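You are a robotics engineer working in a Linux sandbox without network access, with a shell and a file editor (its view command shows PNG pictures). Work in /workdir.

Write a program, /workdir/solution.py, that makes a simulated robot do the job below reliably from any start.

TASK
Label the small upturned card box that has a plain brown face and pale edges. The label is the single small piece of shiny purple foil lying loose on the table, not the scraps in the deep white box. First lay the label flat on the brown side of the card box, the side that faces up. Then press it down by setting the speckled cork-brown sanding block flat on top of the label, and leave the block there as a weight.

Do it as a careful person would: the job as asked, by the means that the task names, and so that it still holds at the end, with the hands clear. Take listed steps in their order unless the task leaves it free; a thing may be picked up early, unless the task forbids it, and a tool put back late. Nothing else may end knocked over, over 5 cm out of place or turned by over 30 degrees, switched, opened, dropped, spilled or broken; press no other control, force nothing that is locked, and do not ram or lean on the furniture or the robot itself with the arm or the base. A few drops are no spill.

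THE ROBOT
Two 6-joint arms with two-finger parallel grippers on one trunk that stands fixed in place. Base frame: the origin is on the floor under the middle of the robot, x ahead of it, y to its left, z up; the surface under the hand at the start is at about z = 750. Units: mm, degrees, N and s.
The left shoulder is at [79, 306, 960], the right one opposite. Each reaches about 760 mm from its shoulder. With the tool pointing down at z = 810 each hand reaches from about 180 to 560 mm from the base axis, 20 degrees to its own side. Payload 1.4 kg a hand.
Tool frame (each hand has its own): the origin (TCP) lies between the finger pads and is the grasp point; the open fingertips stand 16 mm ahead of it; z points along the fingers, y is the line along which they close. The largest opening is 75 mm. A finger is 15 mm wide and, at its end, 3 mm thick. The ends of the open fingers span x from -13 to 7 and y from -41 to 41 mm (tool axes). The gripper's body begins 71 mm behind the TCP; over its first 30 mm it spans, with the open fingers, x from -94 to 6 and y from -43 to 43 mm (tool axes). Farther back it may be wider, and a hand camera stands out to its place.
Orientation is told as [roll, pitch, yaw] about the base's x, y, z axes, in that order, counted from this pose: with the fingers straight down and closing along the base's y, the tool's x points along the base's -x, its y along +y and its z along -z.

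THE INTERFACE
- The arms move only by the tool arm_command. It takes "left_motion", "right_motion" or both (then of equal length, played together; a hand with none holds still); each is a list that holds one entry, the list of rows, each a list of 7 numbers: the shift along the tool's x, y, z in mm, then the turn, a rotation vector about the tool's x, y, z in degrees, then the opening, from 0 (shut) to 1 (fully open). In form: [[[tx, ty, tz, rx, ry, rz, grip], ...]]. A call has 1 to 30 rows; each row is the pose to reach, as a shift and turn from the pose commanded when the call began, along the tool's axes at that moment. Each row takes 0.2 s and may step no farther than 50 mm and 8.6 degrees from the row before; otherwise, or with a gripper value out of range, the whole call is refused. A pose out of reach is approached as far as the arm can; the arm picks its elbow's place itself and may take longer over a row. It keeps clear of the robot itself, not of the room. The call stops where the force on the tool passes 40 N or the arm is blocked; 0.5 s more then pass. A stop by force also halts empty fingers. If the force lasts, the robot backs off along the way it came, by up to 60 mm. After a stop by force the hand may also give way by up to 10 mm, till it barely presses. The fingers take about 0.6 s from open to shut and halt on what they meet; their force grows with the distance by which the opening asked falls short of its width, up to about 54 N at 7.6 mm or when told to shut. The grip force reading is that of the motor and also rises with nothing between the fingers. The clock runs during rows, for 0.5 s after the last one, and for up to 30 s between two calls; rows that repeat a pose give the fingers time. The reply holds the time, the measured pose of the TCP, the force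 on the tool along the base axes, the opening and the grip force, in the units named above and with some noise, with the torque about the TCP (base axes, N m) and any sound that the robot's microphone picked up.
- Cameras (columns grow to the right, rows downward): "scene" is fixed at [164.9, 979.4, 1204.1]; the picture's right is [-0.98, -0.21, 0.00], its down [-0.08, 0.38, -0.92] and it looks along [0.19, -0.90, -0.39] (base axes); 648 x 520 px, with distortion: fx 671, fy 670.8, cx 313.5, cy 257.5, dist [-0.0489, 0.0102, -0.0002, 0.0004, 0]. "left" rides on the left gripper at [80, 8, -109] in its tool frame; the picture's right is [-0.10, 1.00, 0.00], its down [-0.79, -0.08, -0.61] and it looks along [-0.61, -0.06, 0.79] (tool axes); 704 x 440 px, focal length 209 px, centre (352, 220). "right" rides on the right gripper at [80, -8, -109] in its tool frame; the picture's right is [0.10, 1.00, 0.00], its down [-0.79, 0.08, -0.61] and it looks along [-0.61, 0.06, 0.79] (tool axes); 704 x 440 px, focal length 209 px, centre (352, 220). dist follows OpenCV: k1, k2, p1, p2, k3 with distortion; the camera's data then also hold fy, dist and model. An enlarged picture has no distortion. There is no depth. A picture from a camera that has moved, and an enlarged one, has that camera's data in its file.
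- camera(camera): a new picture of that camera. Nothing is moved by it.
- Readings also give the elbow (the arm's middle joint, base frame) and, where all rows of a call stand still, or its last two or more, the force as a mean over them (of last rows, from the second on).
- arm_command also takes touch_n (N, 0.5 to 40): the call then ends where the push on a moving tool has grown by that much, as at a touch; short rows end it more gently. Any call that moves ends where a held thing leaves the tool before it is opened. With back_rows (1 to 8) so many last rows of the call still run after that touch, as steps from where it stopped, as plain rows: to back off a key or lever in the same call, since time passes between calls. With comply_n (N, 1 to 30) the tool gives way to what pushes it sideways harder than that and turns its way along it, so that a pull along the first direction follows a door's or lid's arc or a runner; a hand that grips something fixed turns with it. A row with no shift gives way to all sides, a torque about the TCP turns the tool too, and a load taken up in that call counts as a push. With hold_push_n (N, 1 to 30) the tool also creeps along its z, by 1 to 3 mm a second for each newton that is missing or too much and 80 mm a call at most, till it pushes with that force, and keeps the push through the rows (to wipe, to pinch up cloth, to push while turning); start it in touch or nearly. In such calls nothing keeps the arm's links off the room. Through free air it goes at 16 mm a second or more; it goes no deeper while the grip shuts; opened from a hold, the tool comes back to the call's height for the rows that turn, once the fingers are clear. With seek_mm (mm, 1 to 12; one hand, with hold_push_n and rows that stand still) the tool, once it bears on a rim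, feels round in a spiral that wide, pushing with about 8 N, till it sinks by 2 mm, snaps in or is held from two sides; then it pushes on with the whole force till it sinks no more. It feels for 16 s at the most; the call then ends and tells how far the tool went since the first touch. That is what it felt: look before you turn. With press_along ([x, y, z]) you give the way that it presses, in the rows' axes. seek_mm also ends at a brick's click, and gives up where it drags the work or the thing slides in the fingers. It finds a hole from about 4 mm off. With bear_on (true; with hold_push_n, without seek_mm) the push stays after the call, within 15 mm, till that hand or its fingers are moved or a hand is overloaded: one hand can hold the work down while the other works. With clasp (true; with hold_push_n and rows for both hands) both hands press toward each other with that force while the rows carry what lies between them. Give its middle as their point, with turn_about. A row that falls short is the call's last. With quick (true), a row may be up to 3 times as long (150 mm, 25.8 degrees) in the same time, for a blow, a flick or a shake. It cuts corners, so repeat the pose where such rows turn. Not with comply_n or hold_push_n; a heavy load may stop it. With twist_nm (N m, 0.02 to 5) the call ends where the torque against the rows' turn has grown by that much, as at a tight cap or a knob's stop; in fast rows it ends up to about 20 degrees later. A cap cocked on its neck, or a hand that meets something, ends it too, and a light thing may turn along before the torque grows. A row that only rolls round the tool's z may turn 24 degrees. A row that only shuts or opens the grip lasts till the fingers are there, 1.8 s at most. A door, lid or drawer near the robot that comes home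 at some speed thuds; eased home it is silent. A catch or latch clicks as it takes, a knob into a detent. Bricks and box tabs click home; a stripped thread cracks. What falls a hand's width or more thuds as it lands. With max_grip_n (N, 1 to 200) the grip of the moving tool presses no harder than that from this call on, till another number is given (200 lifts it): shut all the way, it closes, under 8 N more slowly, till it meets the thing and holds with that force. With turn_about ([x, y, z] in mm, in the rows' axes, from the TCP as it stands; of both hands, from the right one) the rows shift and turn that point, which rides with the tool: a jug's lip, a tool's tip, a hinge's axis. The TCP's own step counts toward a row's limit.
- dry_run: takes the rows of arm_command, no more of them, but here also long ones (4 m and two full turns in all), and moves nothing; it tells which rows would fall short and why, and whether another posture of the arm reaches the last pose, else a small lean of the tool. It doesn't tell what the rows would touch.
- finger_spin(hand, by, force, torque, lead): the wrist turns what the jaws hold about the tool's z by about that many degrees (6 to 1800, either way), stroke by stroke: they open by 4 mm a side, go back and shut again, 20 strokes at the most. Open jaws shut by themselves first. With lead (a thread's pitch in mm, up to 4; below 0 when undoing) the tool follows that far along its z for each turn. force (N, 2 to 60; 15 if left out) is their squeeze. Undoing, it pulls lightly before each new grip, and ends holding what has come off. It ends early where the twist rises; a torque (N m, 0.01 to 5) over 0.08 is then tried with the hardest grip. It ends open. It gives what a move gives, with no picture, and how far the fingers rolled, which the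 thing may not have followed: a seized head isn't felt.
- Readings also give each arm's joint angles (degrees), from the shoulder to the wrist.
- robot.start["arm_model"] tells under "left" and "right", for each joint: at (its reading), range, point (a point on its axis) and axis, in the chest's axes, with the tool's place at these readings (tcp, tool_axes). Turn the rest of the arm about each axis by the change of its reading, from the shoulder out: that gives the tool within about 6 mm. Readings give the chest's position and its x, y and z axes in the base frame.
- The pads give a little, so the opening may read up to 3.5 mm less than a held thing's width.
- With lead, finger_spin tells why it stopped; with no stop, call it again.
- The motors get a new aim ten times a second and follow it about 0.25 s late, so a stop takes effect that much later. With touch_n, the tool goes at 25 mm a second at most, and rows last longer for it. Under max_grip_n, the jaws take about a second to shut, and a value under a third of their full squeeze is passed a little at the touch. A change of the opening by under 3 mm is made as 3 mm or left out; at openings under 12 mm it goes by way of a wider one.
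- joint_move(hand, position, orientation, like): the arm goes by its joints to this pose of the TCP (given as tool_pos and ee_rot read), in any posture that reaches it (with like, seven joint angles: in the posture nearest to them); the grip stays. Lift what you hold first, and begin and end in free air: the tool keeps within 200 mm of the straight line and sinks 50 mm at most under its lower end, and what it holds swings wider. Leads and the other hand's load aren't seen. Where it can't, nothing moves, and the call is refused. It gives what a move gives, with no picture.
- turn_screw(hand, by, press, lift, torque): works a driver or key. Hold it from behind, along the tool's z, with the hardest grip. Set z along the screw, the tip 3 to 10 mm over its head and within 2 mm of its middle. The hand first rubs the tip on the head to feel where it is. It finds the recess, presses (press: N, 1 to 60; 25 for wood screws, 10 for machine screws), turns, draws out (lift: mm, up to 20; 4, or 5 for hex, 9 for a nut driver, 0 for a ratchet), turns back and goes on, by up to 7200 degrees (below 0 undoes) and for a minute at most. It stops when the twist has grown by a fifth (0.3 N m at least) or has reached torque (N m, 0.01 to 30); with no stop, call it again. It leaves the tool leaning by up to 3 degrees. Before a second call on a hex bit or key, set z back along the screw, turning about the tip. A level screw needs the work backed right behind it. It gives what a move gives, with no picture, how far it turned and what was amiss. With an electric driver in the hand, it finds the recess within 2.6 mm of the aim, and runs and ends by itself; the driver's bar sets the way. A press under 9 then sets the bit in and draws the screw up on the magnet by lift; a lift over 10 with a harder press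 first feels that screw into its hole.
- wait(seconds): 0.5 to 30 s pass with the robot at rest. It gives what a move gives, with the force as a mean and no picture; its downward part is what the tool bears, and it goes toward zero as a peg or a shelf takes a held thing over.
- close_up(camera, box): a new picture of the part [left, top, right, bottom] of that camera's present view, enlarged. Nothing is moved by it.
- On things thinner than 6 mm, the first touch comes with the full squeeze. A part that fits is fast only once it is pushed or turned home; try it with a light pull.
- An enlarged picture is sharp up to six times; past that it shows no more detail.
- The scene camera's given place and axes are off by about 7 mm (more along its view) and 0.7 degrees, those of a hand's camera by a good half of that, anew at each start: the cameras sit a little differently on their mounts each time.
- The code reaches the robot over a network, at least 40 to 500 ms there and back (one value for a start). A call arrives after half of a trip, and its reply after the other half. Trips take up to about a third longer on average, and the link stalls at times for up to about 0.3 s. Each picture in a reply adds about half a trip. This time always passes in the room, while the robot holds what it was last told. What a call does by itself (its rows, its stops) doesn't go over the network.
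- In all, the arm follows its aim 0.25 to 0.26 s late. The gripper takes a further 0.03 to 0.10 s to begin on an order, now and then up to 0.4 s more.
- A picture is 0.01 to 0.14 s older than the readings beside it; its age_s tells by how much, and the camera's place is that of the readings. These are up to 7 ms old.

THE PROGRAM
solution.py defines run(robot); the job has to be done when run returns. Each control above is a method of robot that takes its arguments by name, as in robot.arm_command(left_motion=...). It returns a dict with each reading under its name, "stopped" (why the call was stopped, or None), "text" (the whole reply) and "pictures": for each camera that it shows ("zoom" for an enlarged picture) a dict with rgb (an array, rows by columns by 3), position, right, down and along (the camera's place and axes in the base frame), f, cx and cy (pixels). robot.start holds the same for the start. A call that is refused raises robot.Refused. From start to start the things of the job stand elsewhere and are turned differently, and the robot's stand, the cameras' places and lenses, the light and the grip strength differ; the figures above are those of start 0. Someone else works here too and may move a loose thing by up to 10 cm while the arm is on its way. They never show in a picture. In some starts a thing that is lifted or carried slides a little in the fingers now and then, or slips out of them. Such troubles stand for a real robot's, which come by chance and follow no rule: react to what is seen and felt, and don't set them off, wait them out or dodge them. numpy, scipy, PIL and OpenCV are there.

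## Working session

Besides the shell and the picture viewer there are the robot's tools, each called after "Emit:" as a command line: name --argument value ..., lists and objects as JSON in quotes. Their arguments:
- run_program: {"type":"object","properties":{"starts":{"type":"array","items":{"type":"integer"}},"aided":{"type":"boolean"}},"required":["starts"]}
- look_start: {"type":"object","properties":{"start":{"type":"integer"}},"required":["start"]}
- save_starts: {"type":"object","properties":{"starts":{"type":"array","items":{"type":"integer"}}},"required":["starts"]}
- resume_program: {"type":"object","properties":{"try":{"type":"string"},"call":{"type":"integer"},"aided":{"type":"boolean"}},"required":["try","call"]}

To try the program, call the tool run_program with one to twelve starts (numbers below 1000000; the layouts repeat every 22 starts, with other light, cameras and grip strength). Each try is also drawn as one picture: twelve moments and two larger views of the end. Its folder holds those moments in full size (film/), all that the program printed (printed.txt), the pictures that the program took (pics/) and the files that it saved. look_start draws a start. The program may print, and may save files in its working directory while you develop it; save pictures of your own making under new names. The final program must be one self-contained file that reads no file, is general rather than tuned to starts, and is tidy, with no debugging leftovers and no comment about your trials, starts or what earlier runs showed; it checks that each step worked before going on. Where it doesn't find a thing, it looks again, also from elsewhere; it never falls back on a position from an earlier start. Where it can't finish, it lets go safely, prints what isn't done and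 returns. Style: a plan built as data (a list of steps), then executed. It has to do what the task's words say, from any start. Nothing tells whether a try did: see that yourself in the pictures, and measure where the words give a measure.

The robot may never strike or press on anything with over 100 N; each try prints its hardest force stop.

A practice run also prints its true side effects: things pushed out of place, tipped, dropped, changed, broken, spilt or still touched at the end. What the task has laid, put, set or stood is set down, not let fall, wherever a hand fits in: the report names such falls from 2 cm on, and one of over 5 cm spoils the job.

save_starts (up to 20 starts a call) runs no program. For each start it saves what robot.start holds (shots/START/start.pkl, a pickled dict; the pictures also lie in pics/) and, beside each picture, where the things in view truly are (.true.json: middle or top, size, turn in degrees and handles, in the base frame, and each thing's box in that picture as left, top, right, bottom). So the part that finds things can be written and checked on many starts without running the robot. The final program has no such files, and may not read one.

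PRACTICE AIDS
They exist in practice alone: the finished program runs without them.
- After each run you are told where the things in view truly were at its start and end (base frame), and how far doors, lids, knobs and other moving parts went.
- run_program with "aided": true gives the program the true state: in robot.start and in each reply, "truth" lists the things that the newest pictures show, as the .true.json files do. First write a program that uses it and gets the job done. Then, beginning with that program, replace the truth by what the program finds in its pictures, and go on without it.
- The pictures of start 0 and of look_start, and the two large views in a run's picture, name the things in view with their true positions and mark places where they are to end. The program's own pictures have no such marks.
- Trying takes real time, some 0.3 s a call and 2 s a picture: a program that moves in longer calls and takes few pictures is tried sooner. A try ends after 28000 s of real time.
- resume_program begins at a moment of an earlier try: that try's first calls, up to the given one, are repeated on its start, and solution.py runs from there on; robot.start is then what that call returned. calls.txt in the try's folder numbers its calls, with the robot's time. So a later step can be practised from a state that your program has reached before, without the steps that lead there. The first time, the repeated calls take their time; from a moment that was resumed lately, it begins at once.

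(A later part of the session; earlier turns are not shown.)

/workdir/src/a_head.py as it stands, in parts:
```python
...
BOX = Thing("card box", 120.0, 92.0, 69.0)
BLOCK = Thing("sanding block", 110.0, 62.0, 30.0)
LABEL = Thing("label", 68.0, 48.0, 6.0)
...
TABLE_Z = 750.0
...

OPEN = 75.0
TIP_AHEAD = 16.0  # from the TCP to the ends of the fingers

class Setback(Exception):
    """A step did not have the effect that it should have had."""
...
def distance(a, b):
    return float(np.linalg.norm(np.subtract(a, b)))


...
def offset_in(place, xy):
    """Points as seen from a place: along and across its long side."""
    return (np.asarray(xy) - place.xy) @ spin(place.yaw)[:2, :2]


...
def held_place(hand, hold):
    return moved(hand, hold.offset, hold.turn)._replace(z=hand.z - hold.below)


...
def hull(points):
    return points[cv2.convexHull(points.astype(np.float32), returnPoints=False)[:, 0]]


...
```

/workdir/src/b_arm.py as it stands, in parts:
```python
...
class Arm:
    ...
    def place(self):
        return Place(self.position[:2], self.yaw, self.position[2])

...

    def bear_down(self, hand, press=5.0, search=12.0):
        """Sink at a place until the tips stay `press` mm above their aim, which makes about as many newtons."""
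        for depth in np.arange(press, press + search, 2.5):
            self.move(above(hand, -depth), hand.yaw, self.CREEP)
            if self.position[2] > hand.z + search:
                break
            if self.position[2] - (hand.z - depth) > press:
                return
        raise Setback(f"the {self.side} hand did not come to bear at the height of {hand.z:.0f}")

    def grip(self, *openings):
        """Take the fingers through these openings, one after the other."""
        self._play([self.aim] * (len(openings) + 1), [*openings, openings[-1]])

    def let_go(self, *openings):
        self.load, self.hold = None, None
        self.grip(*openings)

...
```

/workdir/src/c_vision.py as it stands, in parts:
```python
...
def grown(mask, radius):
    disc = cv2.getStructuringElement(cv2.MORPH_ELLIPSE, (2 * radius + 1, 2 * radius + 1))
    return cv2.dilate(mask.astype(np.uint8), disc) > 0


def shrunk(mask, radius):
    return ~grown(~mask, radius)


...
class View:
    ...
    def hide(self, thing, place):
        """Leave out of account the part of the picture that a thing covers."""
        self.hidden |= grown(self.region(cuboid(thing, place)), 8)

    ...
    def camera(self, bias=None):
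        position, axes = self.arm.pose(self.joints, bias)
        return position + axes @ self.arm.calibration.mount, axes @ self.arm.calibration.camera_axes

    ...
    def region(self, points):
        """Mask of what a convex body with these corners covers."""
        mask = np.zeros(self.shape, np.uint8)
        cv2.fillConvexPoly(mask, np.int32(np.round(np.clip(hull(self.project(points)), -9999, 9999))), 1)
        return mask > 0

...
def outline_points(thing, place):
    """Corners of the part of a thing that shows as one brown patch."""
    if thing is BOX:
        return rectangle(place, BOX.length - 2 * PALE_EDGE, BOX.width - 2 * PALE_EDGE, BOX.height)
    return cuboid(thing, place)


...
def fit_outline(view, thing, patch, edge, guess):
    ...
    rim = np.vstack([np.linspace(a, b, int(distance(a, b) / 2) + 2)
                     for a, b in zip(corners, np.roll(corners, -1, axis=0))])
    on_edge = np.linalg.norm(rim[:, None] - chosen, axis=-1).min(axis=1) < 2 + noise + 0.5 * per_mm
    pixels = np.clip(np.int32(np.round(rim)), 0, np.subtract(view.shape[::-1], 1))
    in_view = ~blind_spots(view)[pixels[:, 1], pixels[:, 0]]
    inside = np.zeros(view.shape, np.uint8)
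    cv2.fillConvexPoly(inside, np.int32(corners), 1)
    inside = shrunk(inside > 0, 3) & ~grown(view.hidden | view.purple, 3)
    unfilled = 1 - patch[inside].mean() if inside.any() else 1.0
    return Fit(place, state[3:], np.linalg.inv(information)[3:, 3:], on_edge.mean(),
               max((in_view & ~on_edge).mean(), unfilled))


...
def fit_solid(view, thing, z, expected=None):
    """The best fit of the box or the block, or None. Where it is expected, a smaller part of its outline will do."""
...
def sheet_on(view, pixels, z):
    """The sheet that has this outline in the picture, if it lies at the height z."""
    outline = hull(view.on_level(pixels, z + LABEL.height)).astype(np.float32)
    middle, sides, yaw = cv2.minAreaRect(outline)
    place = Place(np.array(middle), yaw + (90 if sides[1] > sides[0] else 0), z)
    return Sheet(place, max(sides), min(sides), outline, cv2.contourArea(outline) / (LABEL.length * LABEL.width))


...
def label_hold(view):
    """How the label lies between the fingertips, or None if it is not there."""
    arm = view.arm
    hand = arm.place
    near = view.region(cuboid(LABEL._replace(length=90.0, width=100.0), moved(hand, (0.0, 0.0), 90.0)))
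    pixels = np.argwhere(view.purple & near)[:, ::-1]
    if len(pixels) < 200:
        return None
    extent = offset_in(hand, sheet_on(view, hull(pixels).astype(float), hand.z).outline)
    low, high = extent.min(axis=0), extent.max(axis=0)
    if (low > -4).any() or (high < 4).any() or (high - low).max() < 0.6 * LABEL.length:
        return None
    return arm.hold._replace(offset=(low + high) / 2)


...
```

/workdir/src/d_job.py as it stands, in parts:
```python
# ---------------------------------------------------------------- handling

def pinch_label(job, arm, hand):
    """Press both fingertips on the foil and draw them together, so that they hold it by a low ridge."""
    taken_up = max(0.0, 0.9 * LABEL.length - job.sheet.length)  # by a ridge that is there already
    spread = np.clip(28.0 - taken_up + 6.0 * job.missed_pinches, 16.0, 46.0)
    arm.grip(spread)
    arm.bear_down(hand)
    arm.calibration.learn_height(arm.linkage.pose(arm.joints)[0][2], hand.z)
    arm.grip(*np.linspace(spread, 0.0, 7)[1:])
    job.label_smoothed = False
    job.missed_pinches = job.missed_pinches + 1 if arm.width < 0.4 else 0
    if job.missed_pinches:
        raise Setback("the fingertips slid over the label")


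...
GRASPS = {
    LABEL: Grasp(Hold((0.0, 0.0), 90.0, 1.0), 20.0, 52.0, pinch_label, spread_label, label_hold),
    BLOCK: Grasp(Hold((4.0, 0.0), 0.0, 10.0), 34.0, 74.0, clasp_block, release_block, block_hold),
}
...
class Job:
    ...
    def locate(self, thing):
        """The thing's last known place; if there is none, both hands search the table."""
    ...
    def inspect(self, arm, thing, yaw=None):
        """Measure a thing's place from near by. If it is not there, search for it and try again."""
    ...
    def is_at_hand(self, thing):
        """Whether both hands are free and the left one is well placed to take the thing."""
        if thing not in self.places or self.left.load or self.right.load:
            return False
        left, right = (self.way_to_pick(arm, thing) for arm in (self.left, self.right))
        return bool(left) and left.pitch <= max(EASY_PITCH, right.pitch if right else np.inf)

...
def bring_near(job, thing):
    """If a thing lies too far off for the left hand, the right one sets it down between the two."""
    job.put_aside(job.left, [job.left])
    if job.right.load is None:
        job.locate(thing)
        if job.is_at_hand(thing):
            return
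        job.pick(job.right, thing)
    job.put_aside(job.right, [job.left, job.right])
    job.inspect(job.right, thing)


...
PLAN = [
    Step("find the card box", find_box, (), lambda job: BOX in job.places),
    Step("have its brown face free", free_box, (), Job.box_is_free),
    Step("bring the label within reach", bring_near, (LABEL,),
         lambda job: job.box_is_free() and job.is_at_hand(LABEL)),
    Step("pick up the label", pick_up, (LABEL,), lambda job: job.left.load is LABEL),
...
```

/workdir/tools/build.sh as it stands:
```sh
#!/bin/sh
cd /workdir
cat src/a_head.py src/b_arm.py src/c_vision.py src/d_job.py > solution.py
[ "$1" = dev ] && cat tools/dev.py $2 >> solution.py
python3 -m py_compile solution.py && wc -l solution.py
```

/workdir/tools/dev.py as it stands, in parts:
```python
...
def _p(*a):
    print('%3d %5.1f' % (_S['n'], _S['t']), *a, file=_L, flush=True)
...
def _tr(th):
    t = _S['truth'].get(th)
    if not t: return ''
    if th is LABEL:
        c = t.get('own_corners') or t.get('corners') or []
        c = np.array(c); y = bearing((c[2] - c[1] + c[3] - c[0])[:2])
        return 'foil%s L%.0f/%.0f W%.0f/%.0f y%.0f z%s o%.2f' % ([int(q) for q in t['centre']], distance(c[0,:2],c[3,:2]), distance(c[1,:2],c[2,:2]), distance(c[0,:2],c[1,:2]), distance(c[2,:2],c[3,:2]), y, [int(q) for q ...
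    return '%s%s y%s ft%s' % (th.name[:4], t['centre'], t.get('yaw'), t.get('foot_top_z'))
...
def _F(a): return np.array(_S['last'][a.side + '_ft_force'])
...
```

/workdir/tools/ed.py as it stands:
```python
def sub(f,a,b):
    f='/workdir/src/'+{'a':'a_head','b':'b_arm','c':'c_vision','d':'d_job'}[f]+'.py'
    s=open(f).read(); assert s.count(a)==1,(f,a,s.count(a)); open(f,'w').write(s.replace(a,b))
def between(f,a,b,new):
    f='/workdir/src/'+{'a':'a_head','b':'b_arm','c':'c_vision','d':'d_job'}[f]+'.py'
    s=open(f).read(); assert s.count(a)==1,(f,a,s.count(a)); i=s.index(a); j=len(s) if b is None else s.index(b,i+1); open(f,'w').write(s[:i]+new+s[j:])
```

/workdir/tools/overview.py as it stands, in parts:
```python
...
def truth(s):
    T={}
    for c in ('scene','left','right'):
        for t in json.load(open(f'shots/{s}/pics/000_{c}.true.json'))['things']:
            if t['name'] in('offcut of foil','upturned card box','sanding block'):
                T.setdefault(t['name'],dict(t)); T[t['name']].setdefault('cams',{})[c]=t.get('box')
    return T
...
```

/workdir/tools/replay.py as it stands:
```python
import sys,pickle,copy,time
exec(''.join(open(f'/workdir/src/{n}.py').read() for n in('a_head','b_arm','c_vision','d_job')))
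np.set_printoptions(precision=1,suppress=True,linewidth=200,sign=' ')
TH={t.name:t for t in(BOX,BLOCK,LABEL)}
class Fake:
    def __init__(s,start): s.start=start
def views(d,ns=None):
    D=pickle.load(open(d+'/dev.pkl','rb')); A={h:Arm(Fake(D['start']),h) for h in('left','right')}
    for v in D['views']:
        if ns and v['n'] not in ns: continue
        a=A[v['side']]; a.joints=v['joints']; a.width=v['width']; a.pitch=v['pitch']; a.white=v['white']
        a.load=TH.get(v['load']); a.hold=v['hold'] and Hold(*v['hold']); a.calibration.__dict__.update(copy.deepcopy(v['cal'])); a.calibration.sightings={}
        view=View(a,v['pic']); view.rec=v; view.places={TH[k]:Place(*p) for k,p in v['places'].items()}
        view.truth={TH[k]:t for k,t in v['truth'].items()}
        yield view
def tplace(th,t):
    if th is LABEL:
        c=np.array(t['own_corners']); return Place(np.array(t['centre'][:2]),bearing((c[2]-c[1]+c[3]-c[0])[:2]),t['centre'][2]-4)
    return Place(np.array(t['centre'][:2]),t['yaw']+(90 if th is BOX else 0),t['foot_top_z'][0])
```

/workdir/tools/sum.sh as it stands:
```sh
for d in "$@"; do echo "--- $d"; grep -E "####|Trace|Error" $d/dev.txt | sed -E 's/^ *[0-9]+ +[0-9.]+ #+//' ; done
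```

View /workdir/view/a.png

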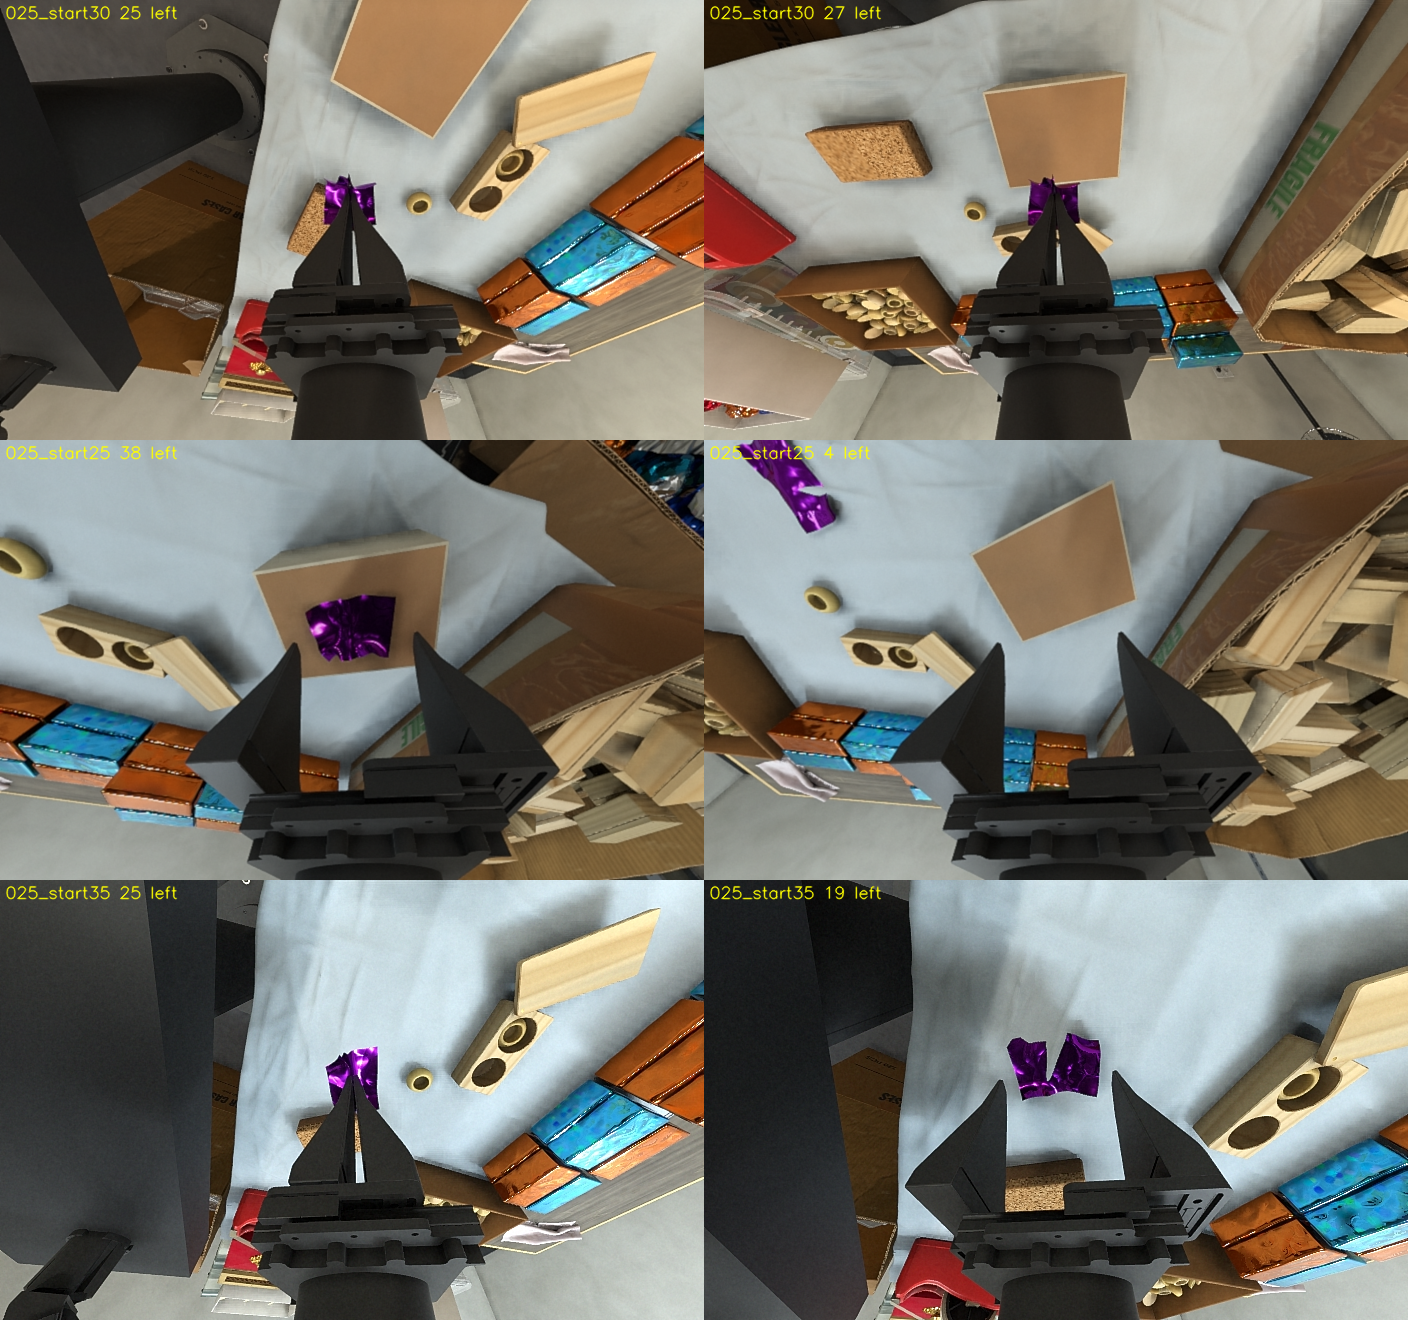

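```bash
cd /workdir; grep -hE "not in the hand|left the tool" runs/0*/dev.txt | cut -c1-170 | head -20; echo; for f in runs/02[1-5]*/dev.txt; do echo -n "$f: "; grep -E "l move.*foil\[" $f | grep -oE " w[0-9.]+ " | tr -d '\n'; echo; done; grep -B3 -A4 "left the tool" runs/023*/dev.txt | cut -c1-230
cat > tools/spk.py <<'E'
exec(open('tools/replay.py').read())
import glob
rows=[]
for d in sorted(glob.glob('runs/02[3-5]_*')):
    for v in views(d):
        if v.arm.load is BLOCK: continue
        if v.arm.load: v.hide(v.arm.load, held_place(v.arm.place, v.arm.hold))
        for th in (BLOCK,BOX):
            f=fit_solid(v,th,TABLE_Z,v.places.get(th))
            if f is None or th not in v.truth: continue
            t=tplace(th,v.truth[th]); e=distance(t.xy,f.place.xy)
            reg=v.region(outline_points(th,f.place))&v.brown&~v.hidden&~grown(v.purple,7)
            reg=shrunk(reg,3)
            o,ax=v.camera(); dist=distance(o,[*f.place.xy,780])
            rows.append((th.name[:4],e>60,v.speckled[reg].mean() if reg.any() else -1,dist,reg.sum(),f.support,f.doubt,d[5:],v.rec['n']))
pickle.dump(rows,open('view/spk.pkl','wb'))
for nm in('sand','card'):
    R=[r for r in rows if r[0]==nm]
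    print(nm,len(R),'false:'); [print('  ',np.round(r[2:7],2),r[7:]) for r in R if r[1]]
    T=sorted([r for r in R if not r[1]],key=lambda r:r[2],reverse=nm=='card')
    print('true, extreme:'); [print('  ',['%.2f'%x for x in r[2:7]],r[7:]) for r in T[:14]]
E
time python3 tools/spk.py
```

```text
 17  32.6 !!!!! Setback('the label is not in the hand')
 35  60.2 !!!!! Setback('the label is not in the hand')
 52  85.3 !!!!! Setback('the left arm was stopped: stopped in row 3 (left hand): the held thing left the tool; the commanded pose is now the measured one')
 55  89.5 !!!!! Setback('the label is not in the hand')
 71 114.7 !!!!! Setback('the left arm was stopped: stopped in row 3 (left hand): the held thing left the tool; the commanded pose is now the measured one')
 74 118.8 !!!!! Setback('the label is not in the hand')
 94 150.4 !!!!! Setback('the label is not in the hand')
126 205.4 !!!!! Setback('the label is not in the hand')
 18  30.2 !!!!! the label is not in the hand
 32  52.6 !!!!! the label is not in the hand
 18  33.5 !!!!! the label is not in the hand
 34  66.2 !!!!! the label is not in the hand
 48  90.7 !!!!! the label is not in the hand
 65 126.4 !!!!! the label is not in the hand
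 20  28.1 !!!!! the label is not in the hand
 38  56.3 !!!!! the label is not in the hand
 21  32.9 #####!!!!! the label is not in the hand L66/66 W48/48 z[9, 9, 9, 12] c[322, 211, 753] o1.00
 19  28.4 #####!!!!! the label is not in the hand L65/64 W46/47 z[9, 13, 8, 12] c[278, 58, 754] o1.00
 35  53.1 #####!!!!! the label is not in the hand L66/64 W46/48 z[9, 7, 8, 10] c[286, 61, 753] o1.00
 18  27.5 #####!!!!! the label is not in the hand L66/66 W45/48 z[5, 8, 7, 11] c[278, 55, 753] o1.00

runs/021_start22/dev.txt:  w1.5  w1.5  w1.5  w1.5  w1.5  w1.5 
runs/021_start26/dev.txt:  w1.4  w1.4  w1.4  w1.4  w1.4 
runs/021_start34/dev.txt:  w1.4  w1.4  w1.4  w1.4  w1.4  w1.4  w1.4  w1.4  w1.4  w1.4 
runs/021_start36/dev.txt:  w1.3  w1.3  w1.3  w1.3  w1.3 
runs/022_start26/dev.txt:  w1.4  w1.4  w1.4  w1.4  w1.4  w61.3  w61.3 
runs/022_start34/dev.txt:  w1.7  w1.7  w1.7  w1.7  w1.7  w61.3 
runs/022_start36/dev.txt:  w1.3  w1.3  w1.3  w1.3  w1.3  w1.3  w61.1  w61.1  w61.1  w61.1  w61.1  w61.1  w61.1 
runs/023_start22/dev.txt:  w1.5  w1.5  w1.5  w1.5  w1.5  w1.5  w1.5  w1.5 
runs/023_start26/dev.txt:  w1.4  w1.4  w1.4  w1.4  w1.4 
runs/023_start36/dev.txt:  w1.6  w1.6  w1.6  w1.6  w1.6  w1.6 
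runs/024_start23/dev.txt:  w1.4  w1.4  w1.4  w1.4  w1.4  w1.4 
runs/024_start24/dev.txt:  w1.4  w1.4  w1.4  w1.4  w1.4  w1.4 
runs/024_start27/dev.txt:  w1.7  w1.7  w1.7  w1.7  w1.7  w1.7 
runs/024_start28/dev.txt:  w1.3  w1.3  w1.3  w1.3  w1.3 
runs/024_start29/dev.txt:  w1.7  w1.7  w1.7  w1.7  w1.7  w1.7 
runs/025_start25/dev.txt:  w1.7  w1.7  w1.7  w1.7  w1.7  w1.7 
runs/025_start30/dev.txt:  w1.6  w1.6  w1.6 
runs/025_start31/dev.txt:  w1.4  w1.4  w1.4  w1.4  w1.4  w1.4 
runs/025_start32/dev.txt:  w1.3  w1.3  w0.8  w0.8  w0.8 
runs/025_start33/dev.txt:  w1.2  w1.2  w1.5  w1.5  w1.2  w1.2 
runs/025_start35/dev.txt:  w1.6  w1.6  w1.6  w1.6  w1.6  w1.6 
runs/023_start22/dev.txt- 17  37.8 l LOOK   | b [-1.2 -1.1  0.2] sd [ 0.2  0.4  0.8] tw0.0 m [ 0.8 -1.2  5.6] 2 hold [ 0.9  7.5] 1.0
runs/023_start22/dev.txt- 17  37.8 #### pick foil[325, 207, 861] L41/47 W45/46 y40 z[0, 7, 11, 12] o0.73 
runs/023_start22/dev.txt- 17  37.8 ===== lay the label on the box
runs/023_start22/dev.txt: 18  40.7 ####!!!!! lay the label on the box Setback('the left arm was stopped: stopped in row 9 (left hand): the held thing left the tool; the commanded pose is now the measured one') foil[352, 291, 754] 
runs/023_start22/dev.txt- 20  42.5 l grip 75.0 w 75.0 F 0.6 [ 375.4  313.8  875.3] foil[352, 291, 754] L41/49 W45/45 y39 z[2, 0, 1, 9] o0.72 sand[284.0, 40.0, 765.0] y-77.0 ft[750.0, 780.0]
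runs/023_start22/dev.txt- 20  42.5 ===== pick up the label
runs/023_start22/dev.txt- 21  46.5 l move [ 406.   317.7  864. ] y3 p0 v36 err [-1.2 -0.4 -0.3] dy0.2 F [-5.7 -1.1 -0.9] w75.0 
runs/023_start22/dev.txt- 22  46.5 l LOOK  card[-1.   1.4  0.2] labe[-0.8  3.3  0.2] len50 | b [-1.4 -1.1 -0.2] sd [ 0.2  0.2  0.8] tw-0.7 m [ 0.8 -1.2  5.6] 2 
sand 179 false:
   [    0.    242.   6708.      0.8     0.2] ('023_start22', 4)
   [    0.    212.1  3213.      0.6     0.1] ('023_start22', 66)
   [    0.    236.3  6964.      0.8     0.2] ('024_start24', 4)
   [    0.    239.3  6507.      0.8     0.2] ('024_start27', 4)
   [    0.    204.8  4270.      0.6     0.1] ('025_start25', 38)
   [    0.    199.7  3838.      0.6     0.1] ('025_start25', 54)
   [    0.    207.9  4272.      0.6     0.1] ('025_start25', 69)
   [    0.    204.8  3384.      0.6     0.1] ('025_start25', 85)
   [     0.     222.7  10318.       0.7      0.2] ('025_start30', 25)
   [    0.    212.7  2976.      0.6     0.1] ('025_start35', 45)
   [    0.    209.   3817.      0.6     0.1] ('025_start35', 60)
true, extreme:
   ['0.58', '486.12', '733.00', '1.00', '0.00'] ('025_start32', 0)
   ['0.75', '432.14', '2763.00', '0.76', '0.06'] ('023_start26', 20)
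   ['0.76', '448.41', '2680.00', '0.93', '0.03'] ('023_start26', 29)
   ['0.76', '424.90', '2699.00', '0.75', '0.14'] ('023_start26', 48)
   ['0.77', '439.56', '2532.00', '0.80', '0.05'] ('023_start26', 34)
   ['0.78', '440.83', '2027.00', '0.67', '0.09'] ('023_start26', 36)
   ['0.79', '427.49', '6859.00', '0.68', '0.02'] ('023_start26', 31)
   ['0.79', '444.15', '2190.00', '0.96', '0.02'] ('023_start26', 56)
   ['0.80', '423.80', '6804.00', '0.63', '0.09'] ('023_start26', 45)
   ['0.83', '365.76', '9027.00', '0.45', '0.00'] ('025_start32', 4)
   ['0.84', '428.20', '5059.00', '0.75', '0.24'] ('023_start26', 4)
   ['0.85', '373.81', '8702.00', '0.37', '0.00'] ('025_start32', 46)
   ['0.85', '365.08', '9685.00', '0.43', '0.00'] ('025_start32', 74)
   ['0.86', '368.99', '9348.00', '0.43', '0.00'] ('025_start32', 32)
card 207 false:
true, extreme:
   ['0.93', '263.67', '9941.00', '0.85', '0.15'] ('023_start22', 111)
   ['0.93', '275.50', '9081.00', '0.88', '0.12'] ('024_start27', 66)
   ['0.92', '274.05', '8992.00', '0.81', '0.19'] ('023_start26', 86)
   ['0.92', '273.83', '9188.00', '0.73', '0.20'] ('025_start33', 115)
   ['0.89', '266.75', '10867.00', '0.88', '0.12'] ('025_start31', 81)
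   ['0.86', '270.93', '10081.00', '0.88', '0.12'] ('024_start23', 177)
   ['0.86', '275.67', '9069.00', '0.85', '0.15'] ('024_start29', 124)
   ['0.84', '262.86', '11264.00', '0.87', '0.13'] ('024_start28', 90)
   ['0.83', '269.57', '9764.00', '0.87', '0.13'] ('024_start24', 95)
   ['0.34', '269.93', '10091.00', '0.88', '0.12'] ('023_start36', 79)
   ['0.16', '516.84', '326.00', '0.71', '0.22'] ('024_start24', 35)
   ['0.14', '499.45', '431.00', '0.71', '0.01'] ('025_start35', 116)
   ['0.08', '275.88', '4048.00', '0.81', '0.07'] ('024_start23', 150)
   ['0.08', '272.50', '4219.00', '0.80', '0.07'] ('024_start23', 153)
real	1m11.763s
user	1m11.488s
sys	0m1.752s
```

```bash
cd /workdir; PYTHONPATH=tools python3 - <<'E'
from ed import *
sub('c','''    unfilled = 1 - patch[inside].mean() if inside.any() else 1.0
''','''    if not inside.any() or thing is BLOCK and view.speckled[inside].mean() < 0.2:
        return None
    unfilled = 1 - patch[inside].mean()
''')
sub('c','''    if len(pixels) < 200:
        return None
    extent = offset_in(hand, sheet_on(view, hull(pixels).astype(float), hand.z).outline)
    low, high = extent.min(axis=0), extent.max(axis=0)
    if (low > -4).any() or (high < 4).any() or (high - low).max() < 0.6 * LABEL.length:
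        return None
    return arm.hold._replace(offset=(low + high) / 2)
''','''    if arm.width < SHUT or len(pixels) < 100:
        return None
    extent = offset_in(hand, sheet_on(view, hull(pixels).astype(float), hand.z).outline)
    return arm.hold._replace(offset=(extent.min(axis=0) + extent.max(axis=0)) / 2)
''')
sub('a','''OPEN = 75.0
''','''OPEN, SHUT = 75.0, 0.4  # openings; with the foil between them the fingers stay wider than SHUT
''')
sub('d','arm.width < 0.4','arm.width < SHUT')
E
cat > tools/x1.py <<'E'

# experiment: pinch variants
PRESS=11.0
def pinch_label(job, arm, hand):
    spread = 28.0
    arm.grip(spread)
    arm.bear_down(hand, press=PRESS)
    _p('#### bear', _F(arm), _tr(LABEL))
    arm.grip(*np.linspace(spread, 0.0, 7)[1:])
    _p('#### pinch w%.1f'%arm.width, _F(arm), _tr(LABEL))
    job.label_smoothed = False
    if arm.width < 0.4:
        raise Setback("the fingertips slid over the label")
GRASPS[LABEL]=GRASPS[LABEL]._replace(take=pinch_label)
PLAN[:]=PLAN[:5]
MOST_SETBACKS=0
E
sh tools/build.sh dev tools/x1.py
```

```text
1237 solution.py
```

Emit:
run_program --starts '[23,30,35]' --aided true

```text
start 23: the program ran to its end; ended at 92 s after 32 calls; force stops 0; side effects: none; picture: runs/026_start23/film.png
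truly, at the start (base frame, mm): offcut of foil middle [325.0, -45.0, 754.0], its own corners [[283.0, -39.0, 761.0], [306.0, -81.0, 754.0], [367.0, -50.0, 756.0], [342.0, -9.0, 760.0]], 100% lying open; upturned card box middle [336.0, 166.0, 784.0], turned 174.0 degrees; sanding block middle [395.0, -168.0, 765.0], turned 115.0 degrees; wooden pot middle [440.0, -62.0, 758.0], turned -50.0 degrees; swivel lid middle [497.0, 93.0, 780.0], turned to 128.7 degrees (shut 0.0, open 135.0); wooden box middle [319.0, 380.0, 846.0], turned 159.0 degrees; swivel lid middle [323.0, 396.0, 851.0], turned to -0.0 degrees (shut 0.0, open 135.0); wooden pot middle [498.0, 28.0, 761.0], turned -80.0 degrees; wooden pot lid middle [557.0, -238.0, 782.0], turned -108.0 degrees; swivel lid middle [447.0, 406.0, 866.0], turned to -0.0 degrees (shut 0.0, open 135.0); wooden pot middle [555.0, -259.0, 779.0], turned -115.0 degrees; wooden box middle [500.0, 5.0, 763.0], turned -86.0 degrees; wooden box middle [447.0, 406.0, 849.0], turned -157.0 degrees; wooden box middle [360.0, 427.0, 823.0], turned -70.0 degrees; wooden pot lid middle [553.0, -292.0, 774.0], turned -87.0 degrees; wooden pot middle [586.0, -250.0, 783.0], turned 123.0 degrees
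truly, at the end (base frame, mm): offcut of foil middle [341.0, 160.0, 822.0], its own corners [[308.0, 149.0, 819.0], [350.0, 127.0, 828.0], [372.0, 171.0, 832.0], [333.0, 196.0, 826.0]], 86% lying open; upturned card box middle [336.0, 166.0, 784.0], turned 174.0 degrees; sanding block middle [395.0, -168.0, 765.0], turned 115.0 degrees; free end of the tape middle [283.0, -428.0, 828.0], slid to 0.0 (shut 0.0, open 45.0); swivel lid middle [497.0, 93.0, 780.0], turned to 128.7 degrees (shut 0.0, open 135.0); tape roll middle [367.0, -426.0, 808.0], turned to 0.0 degrees (shut 0.0, open 360.0); wooden box middle [319.0, 380.0, 846.0], turned 159.0 degrees; wooden pot middle [498.0, 28.0, 761.0], turned -80.0 degrees; swivel lid middle [323.0, 396.0, 851.0], turned to -0.0 degrees (shut 0.0, open 135.0); red tape dispenser middle [355.0, -426.0, 798.0], turned -89.0 degrees; wooden box middle [500.0, 5.0, 763.0], turned -86.0 degrees; swivel lid middle [447.0, 406.0, 866.0], turned to -0.0 degrees (shut 0.0, open 135.0); wooden box middle [447.0, 406.0, 849.0], turned -157.0 degrees; wooden box middle [360.0, 427.0, 823.0], turned -70.0 degrees; wooden pot middle [440.0, -62.0, 758.0], turned -50.0 degrees; small patterned box middle [332.0, -497.0, 758.0], turned -92.0 degrees
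truly, parts that move: swivel lid turns from 0 (shut) to 135 (open) degrees: 128.7 at the start, 128.7 to 128.7 on the way, 128.7 at the end; swivel lid turns from 0 (shut) to 135 (open) degrees: -0 at the start, -0 to -0 on the way, -0 at the end; swivel lid turns from 0 (shut) to 135 (open) degrees: -0 at the start, -0 to -0 on the way, -0 at the end; swivel lid turns from 0 (shut) to 135 (open) degrees: 0 at the start, 0 to 0 on the way, 0 at the end; swivel lid turns from 0 (shut) to 135 (open) degrees: -0 at the start, -0 to -0 on the way, -0 at the end; tape roll turns from 0 (shut) to 360 (open) degrees: 0 at the start, 0 to 0 on the way, 0 at the end; free end of the tape slides from 0 (shut) to 45 (open) mm: 0 at the start, 0 to 0 on the way, 0 at the end; swivel lid turns from 0 (shut) to 135 (open) degrees: 128.7 at the start, 128.7 to 128.7 on the way, 128.7 at the end
Done: the label lies on the box, under the sanding block.

start 30: the program ran to its end; ended at 53 s after 31 calls; force stops 0; side effects: none; picture: runs/026_start30/film.png
truly, at the start (base frame, mm): offcut of foil middle [425.0, 205.0, 754.0], its own corners [[383.0, 211.0, 761.0], [406.0, 169.0, 754.0], [467.0, 200.0, 756.0], [442.0, 241.0, 760.0]], 100% lying open; upturned card box middle [437.0, 332.0, 784.0], turned -3.0 degrees; sanding block middle [432.0, 104.0, 765.0], turned 85.0 degrees; free end of the tape middle [383.0, -178.0, 828.0], slid to 0.0 (shut 0.0, open 45.0); wooden box middle [419.0, 630.0, 846.0], turned 159.0 degrees; swivel lid middle [598.0, 343.0, 780.0], turned to 128.7 degrees (shut 0.0, open 135.0); swivel lid middle [423.0, 646.0, 851.0], turned to -0.0 degrees (shut 0.0, open 135.0); tape roll middle [467.0, -176.0, 808.0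], turned to 0.0 degrees (shut 0.0, open 360.0); red tape dispenser middle [455.0, -176.0, 798.0], turned -89.0 degrees; swivel lid middle [356.0, 662.0, 810.0], turned to -0.0 degrees (shut 0.0, open 135.0); wooden pot middle [598.0, 278.0, 761.0], turned -80.0 degrees; wooden box middle [600.0, 255.0, 763.0], turned -86.0 degrees; wooden pot middle [540.0, 188.0, 758.0], turned -50.0 degrees; wooden box middle [357.0, 678.0, 809.0], turned 169.0 degrees; wooden box middle [460.0, 677.0, 823.0], turned -70.0 degrees; swivel lid middle [547.0, 656.0, 866.0], turned to -0.0 degrees (shut 0.0, open 135.0)
truly, at the end (base frame, mm): offcut of foil middle [436.0, 323.0, 823.0], its own corners [[408.0, 302.0, 821.0], [452.0, 291.0, 829.0], [459.0, 348.0, 834.0], [419.0, 354.0, 830.0]], 82% lying open; upturned card box middle [437.0, 332.0, 784.0], turned -3.0 degrees; sanding block middle [432.0, 104.0, 765.0], turned 85.0 degrees; swivel lid middle [598.0, 343.0, 780.0], turned to 128.7 degrees (shut 0.0, open 135.0); wooden pot middle [598.0, 278.0, 761.0], turned -80.0 degrees; wooden box middle [600.0, 255.0, 763.0], turned -86.0 degrees; wooden pot middle [540.0, 188.0, 758.0], turned -50.0 degrees; free end of the tape middle [383.0, -178.0, 828.0], slid to 0.0 (shut 0.0, open 45.0); red gift box lid middle [436.0, -366.0, 783.0], turned -93.0 degrees; small patterned box middle [432.0, -247.0, 758.0], turned -92.0 degrees; wooden box middle [419.0, 630.0, 846.0], turned 159.0 degrees; tape roll middle [467.0, -176.0, 808.0], turned to 0.0 degrees (shut 0.0, open 360.0); red tape dispenser middle [455.0, -176.0, 798.0], turned -89.0 degrees; wrapped parcel middle [785.0, 327.0, 834.0], turned -89.0 degrees; swivel lid middle [547.0, 656.0, 866.0], turned to -0.0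 degrees (shut 0.0, open 135.0); wrapped parcel middle [783.0, 326.0, 801.0], turned -90.0 degrees
truly, parts that move: free end of the tape slides from 0 (shut) to 45 (open) mm: 0 at the start, 0 to 0 on the way, 0 at the end; swivel lid turns from 0 (shut) to 135 (open) degrees: 128.7 at the start, 128.7 to 128.7 on the way, 128.7 at the end; swivel lid turns from 0 (shut) to 135 (open) degrees: -0 at the start, -0 to -0 on the way, -0 at the end; tape roll turns from 0 (shut) to 360 (open) degrees: 0 at the start, 0 to 0 on the way, 0 at the end; swivel lid turns from 0 (shut) to 135 (open) degrees: -0 at the start, -0 to -0 on the way, -0 at the end; swivel lid turns from 0 (shut) to 135 (open) degrees: -0 at the start, -0 to -0 on the way, -0 at the end; swivel lid turns from 0 (shut) to 135 (open) degrees: 128.7 at the start, 128.7 to 128.7 on the way, 128.7 at the end
Done: the label lies on the box, under the sanding block.

start 35: the program ran to its end; ended at 61 s after 32 calls; force stops 0; side effects: none; picture: runs/026_start35/film.png
truly, at the start (base frame, mm): offcut of foil middle [275.0, 55.0, 754.0], its own corners [[233.0, 61.0, 761.0], [256.0, 19.0, 754.0], [317.0, 50.0, 756.0], [292.0, 91.0, 760.0]], 100% lying open; upturned card box middle [259.0, 253.0, 784.0], turned -83.0 degrees; sanding block middle [325.0, -83.0, 765.0], turned 34.0 degrees; wooden pot middle [390.0, 38.0, 758.0], turned -50.0 degrees; wooden box middle [269.0, 480.0, 846.0], turned 159.0 degrees; swivel lid middle [273.0, 496.0, 851.0], turned to -0.0 degrees (shut 0.0, open 135.0); swivel lid middle [447.0, 193.0, 780.0], turned to 128.7 degrees (shut 0.0, open 135.0); swivel lid middle [397.0, 506.0, 866.0], turned to -0.0 degrees (shut 0.0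, open 135.0); wooden box middle [397.0, 506.0, 849.0], turned -157.0 degrees; wooden box middle [450.0, 105.0, 763.0], turned -86.0 degrees; wooden box middle [310.0, 527.0, 823.0], turned -70.0 degrees; wooden pot middle [448.0, 128.0, 761.0], turned -80.0 degrees; wooden pot lid middle [507.0, -138.0, 782.0], turned -108.0 degrees; swivel lid middle [206.0, 512.0, 810.0], turned to -0.0 degrees (shut 0.0, open 135.0); wooden pot middle [505.0, -159.0, 779.0], turned -115.0 degrees; free end of the tape middle [233.0, -328.0, 828.0], slid to 0.0 (shut 0.0, open 45.0)
truly, at the end (base frame, mm): offcut of foil middle [265.0, 255.0, 822.0], its own corners [[234.0, 270.0, 819.0], [246.0, 224.0, 823.0], [298.0, 245.0, 833.0], [281.0, 285.0, 832.0]], 87% lying open; upturned card box middle [259.0, 253.0, 784.0], turned -83.0 degrees; sanding block middle [325.0, -83.0, 765.0], turned 34.0 degrees; free end of the tape middle [233.0, -328.0, 828.0], slid to 0.0 (shut 0.0, open 45.0); tape roll middle [317.0, -326.0, 808.0], turned to 0.0 degrees (shut 0.0, open 360.0); ball of spoilt foil middle [449.0, -406.0, 910.0], turned 98.0 degrees; red tape dispenser middle [305.0, -326.0, 798.0], turned -89.0 degrees; swivel lid middle [447.0, 193.0, 780.0], turned to 128.7 degrees (shut 0.0, open 135.0); small patterned box middle [282.0, -397.0, 758.0], turned -92.0 degrees; wooden pot middle [448.0, 128.0, 761.0], turned -80.0 degrees; wooden box middle [450.0, 105.0, 763.0], turned -86.0 degrees; wooden pot middle [390.0, 38.0, 758.0], turned -50.0 degrees; red gift box lid middle [286.0, -516.0, 783.0], turned -93.0 degrees; ball of spoilt foil middle [466.0, -543.0, 910.0], turned 67.0 degrees; wooden pot middle [500.0, -316.0, 779.0], turned -75.0 degrees; offcut of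 foil middle [503.0, -535.0, 932.0], its own corners [[453.0, -519.0, 933.0], [469.0, -571.0, 938.0], [553.0, -549.0, 938.0], [537.0, -498.0, 932.0]], 100% lying open
truly, parts that move: swivel lid turns from 0 (shut) to 135 (open) degrees: -0 at the start, -0 to -0 on the way, -0 at the end; swivel lid turns from 0 (shut) to 135 (open) degrees: 128.7 at the start, 128.7 to 128.7 on the way, 128.7 at the end; swivel lid turns from 0 (shut) to 135 (open) degrees: -0 at the start, -0 to -0 on the way, -0 at the end; swivel lid turns from 0 (shut) to 135 (open) degrees: -0 at the start, -0 to -0 on the way, -0 at the end; free end of the tape slides from 0 (shut) to 45 (open) mm: 0 at the start, 0 to 0 on the way, 0 at the end; tape roll turns from 0 (shut) to 360 (open) degrees: 0 at the start, 0 to 0 on the way, 0 at the end; swivel lid turns from 0 (shut) to 135 (open) degrees: 128.7 at the start, 128.7 to 128.7 on the way, 128.7 at the end
Done: the label lies on the box, under the sanding block.
```

```bash
cd /workdir; sh tools/sum.sh runs/026_* | grep -vE "^ (lay|smoo|set|END) |withdrawn sand" | cut -c1-200 | uniq
```

```text
--- runs/026_start23
 bear [ 2.5 -4.2  8.1] foil[325, -44, 752] L65/66 W48/48 y27 z[0, 7, 7, 14] o1.00
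 pinch w1.6 [-3.   3.9  7.1] foil[324, -46, 757] L28/36 W47/47 y2 z[0, 11, 16, 29] o0.56
 pick foil[324, -46, 863] L41/39 W48/45 y5 z[0, 9, 12, 25] o0.70 
   withdrawn foil[341, 160, 822] L53/49 W47/46 y63 z[0, 9, 13, 7] o0.86
--- runs/026_start30
 bear [-0.9 -0.8  9.3] foil[426, 206, 752] L66/66 W48/47 y27 z[0, 9, 7, 12] o1.00
 pinch w0.9 [-4.3  0.2 10.7] foil[428, 209, 755] L43/52 W47/37 y27 z[0, 9, 14, 17] o0.75
 pick foil[426, 211, 862] L43/51 W46/40 y22 z[0, 13, 13, 19] o0.77 
   withdrawn foil[436, 323, 823] L53/57 W45/40 y81 z[0, 8, 13, 9] o0.82
--- runs/026_start35
 bear [-3.2  1.1 10.6] foil[274, 57, 752] L66/66 W48/47 y27 z[0, 10, 7, 12] o1.00
 pinch w1.0 [-0.1 -0.1  9.8] foil[276, 58, 754] L47/54 W48/44 y25 z[0, 4, 11, 12] o0.81
 pick foil[275, 56, 862] L47/55 W47/43 y26 z[0, 8, 20, 12] o0.78 
   withdrawn foil[265, 255, 822] L49/56 W48/43 y20 z[0, 4, 14, 13] o0.87
```

```bash
cd /workdir; PYTHONPATH=tools python3 - <<'E'
from ed import *
sub('d','''    spread = np.clip(28.0 - taken_up + 6.0 * job.missed_pinches, 16.0, 46.0)
    arm.grip(spread)
    arm.bear_down(hand)
''','''    spread = np.clip(28.0 - taken_up + 3.0 * job.missed_pinches, 16.0, 46.0)
    arm.grip(spread)
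    arm.bear_down(hand, FIRM + 4.0 * min(job.missed_pinches, 2))
''')
sub('d','''    arm.bear_down(hand)
    arm.let_go(6.0, 12.0)
    arm.bear_down(hand)
''','''    arm.bear_down(hand, LIGHT)
    arm.let_go(6.0, 12.0)
    arm.bear_down(hand, FIRM)
''')
sub('d','''        arm.bear_down(hand)
        arm.bear_down(hand._replace(xy=hand.xy + self.places[BOX].xy - label.xy), press=7.0)
        if openings:
            arm.grip(*openings)
''','''        arm.bear_down(hand, LIGHT)
        arm.bear_down(hand._replace(xy=hand.xy + self.places[BOX].xy - label.xy), FIRM)
        if openings:
            arm.grip(*openings)
''')
sub('d','''# ---------------------------------------------------------------- handling
''','''# ---------------------------------------------------------------- handling

LIGHT, FIRM = 5.0, 10.0  # pushes, in N; under a firm one both fingertips bear even if the hand leans a little

''')
sub('b','def bear_down(self, hand, press=5.0, search=12.0):','def bear_down(self, hand, press, search=12.0):')
sub('d','''        job.locate(thing)
        if job.is_at_hand(thing):
''','''        xy = job.locate(thing).xy
        job.inspect(min(job.left, job.right, key=lambda arm: distance(arm.linkage.foot, xy)), thing)
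        if job.is_at_hand(thing):
''')
E
sh tools/build.sh dev
```

```text
1225 solution.py
```

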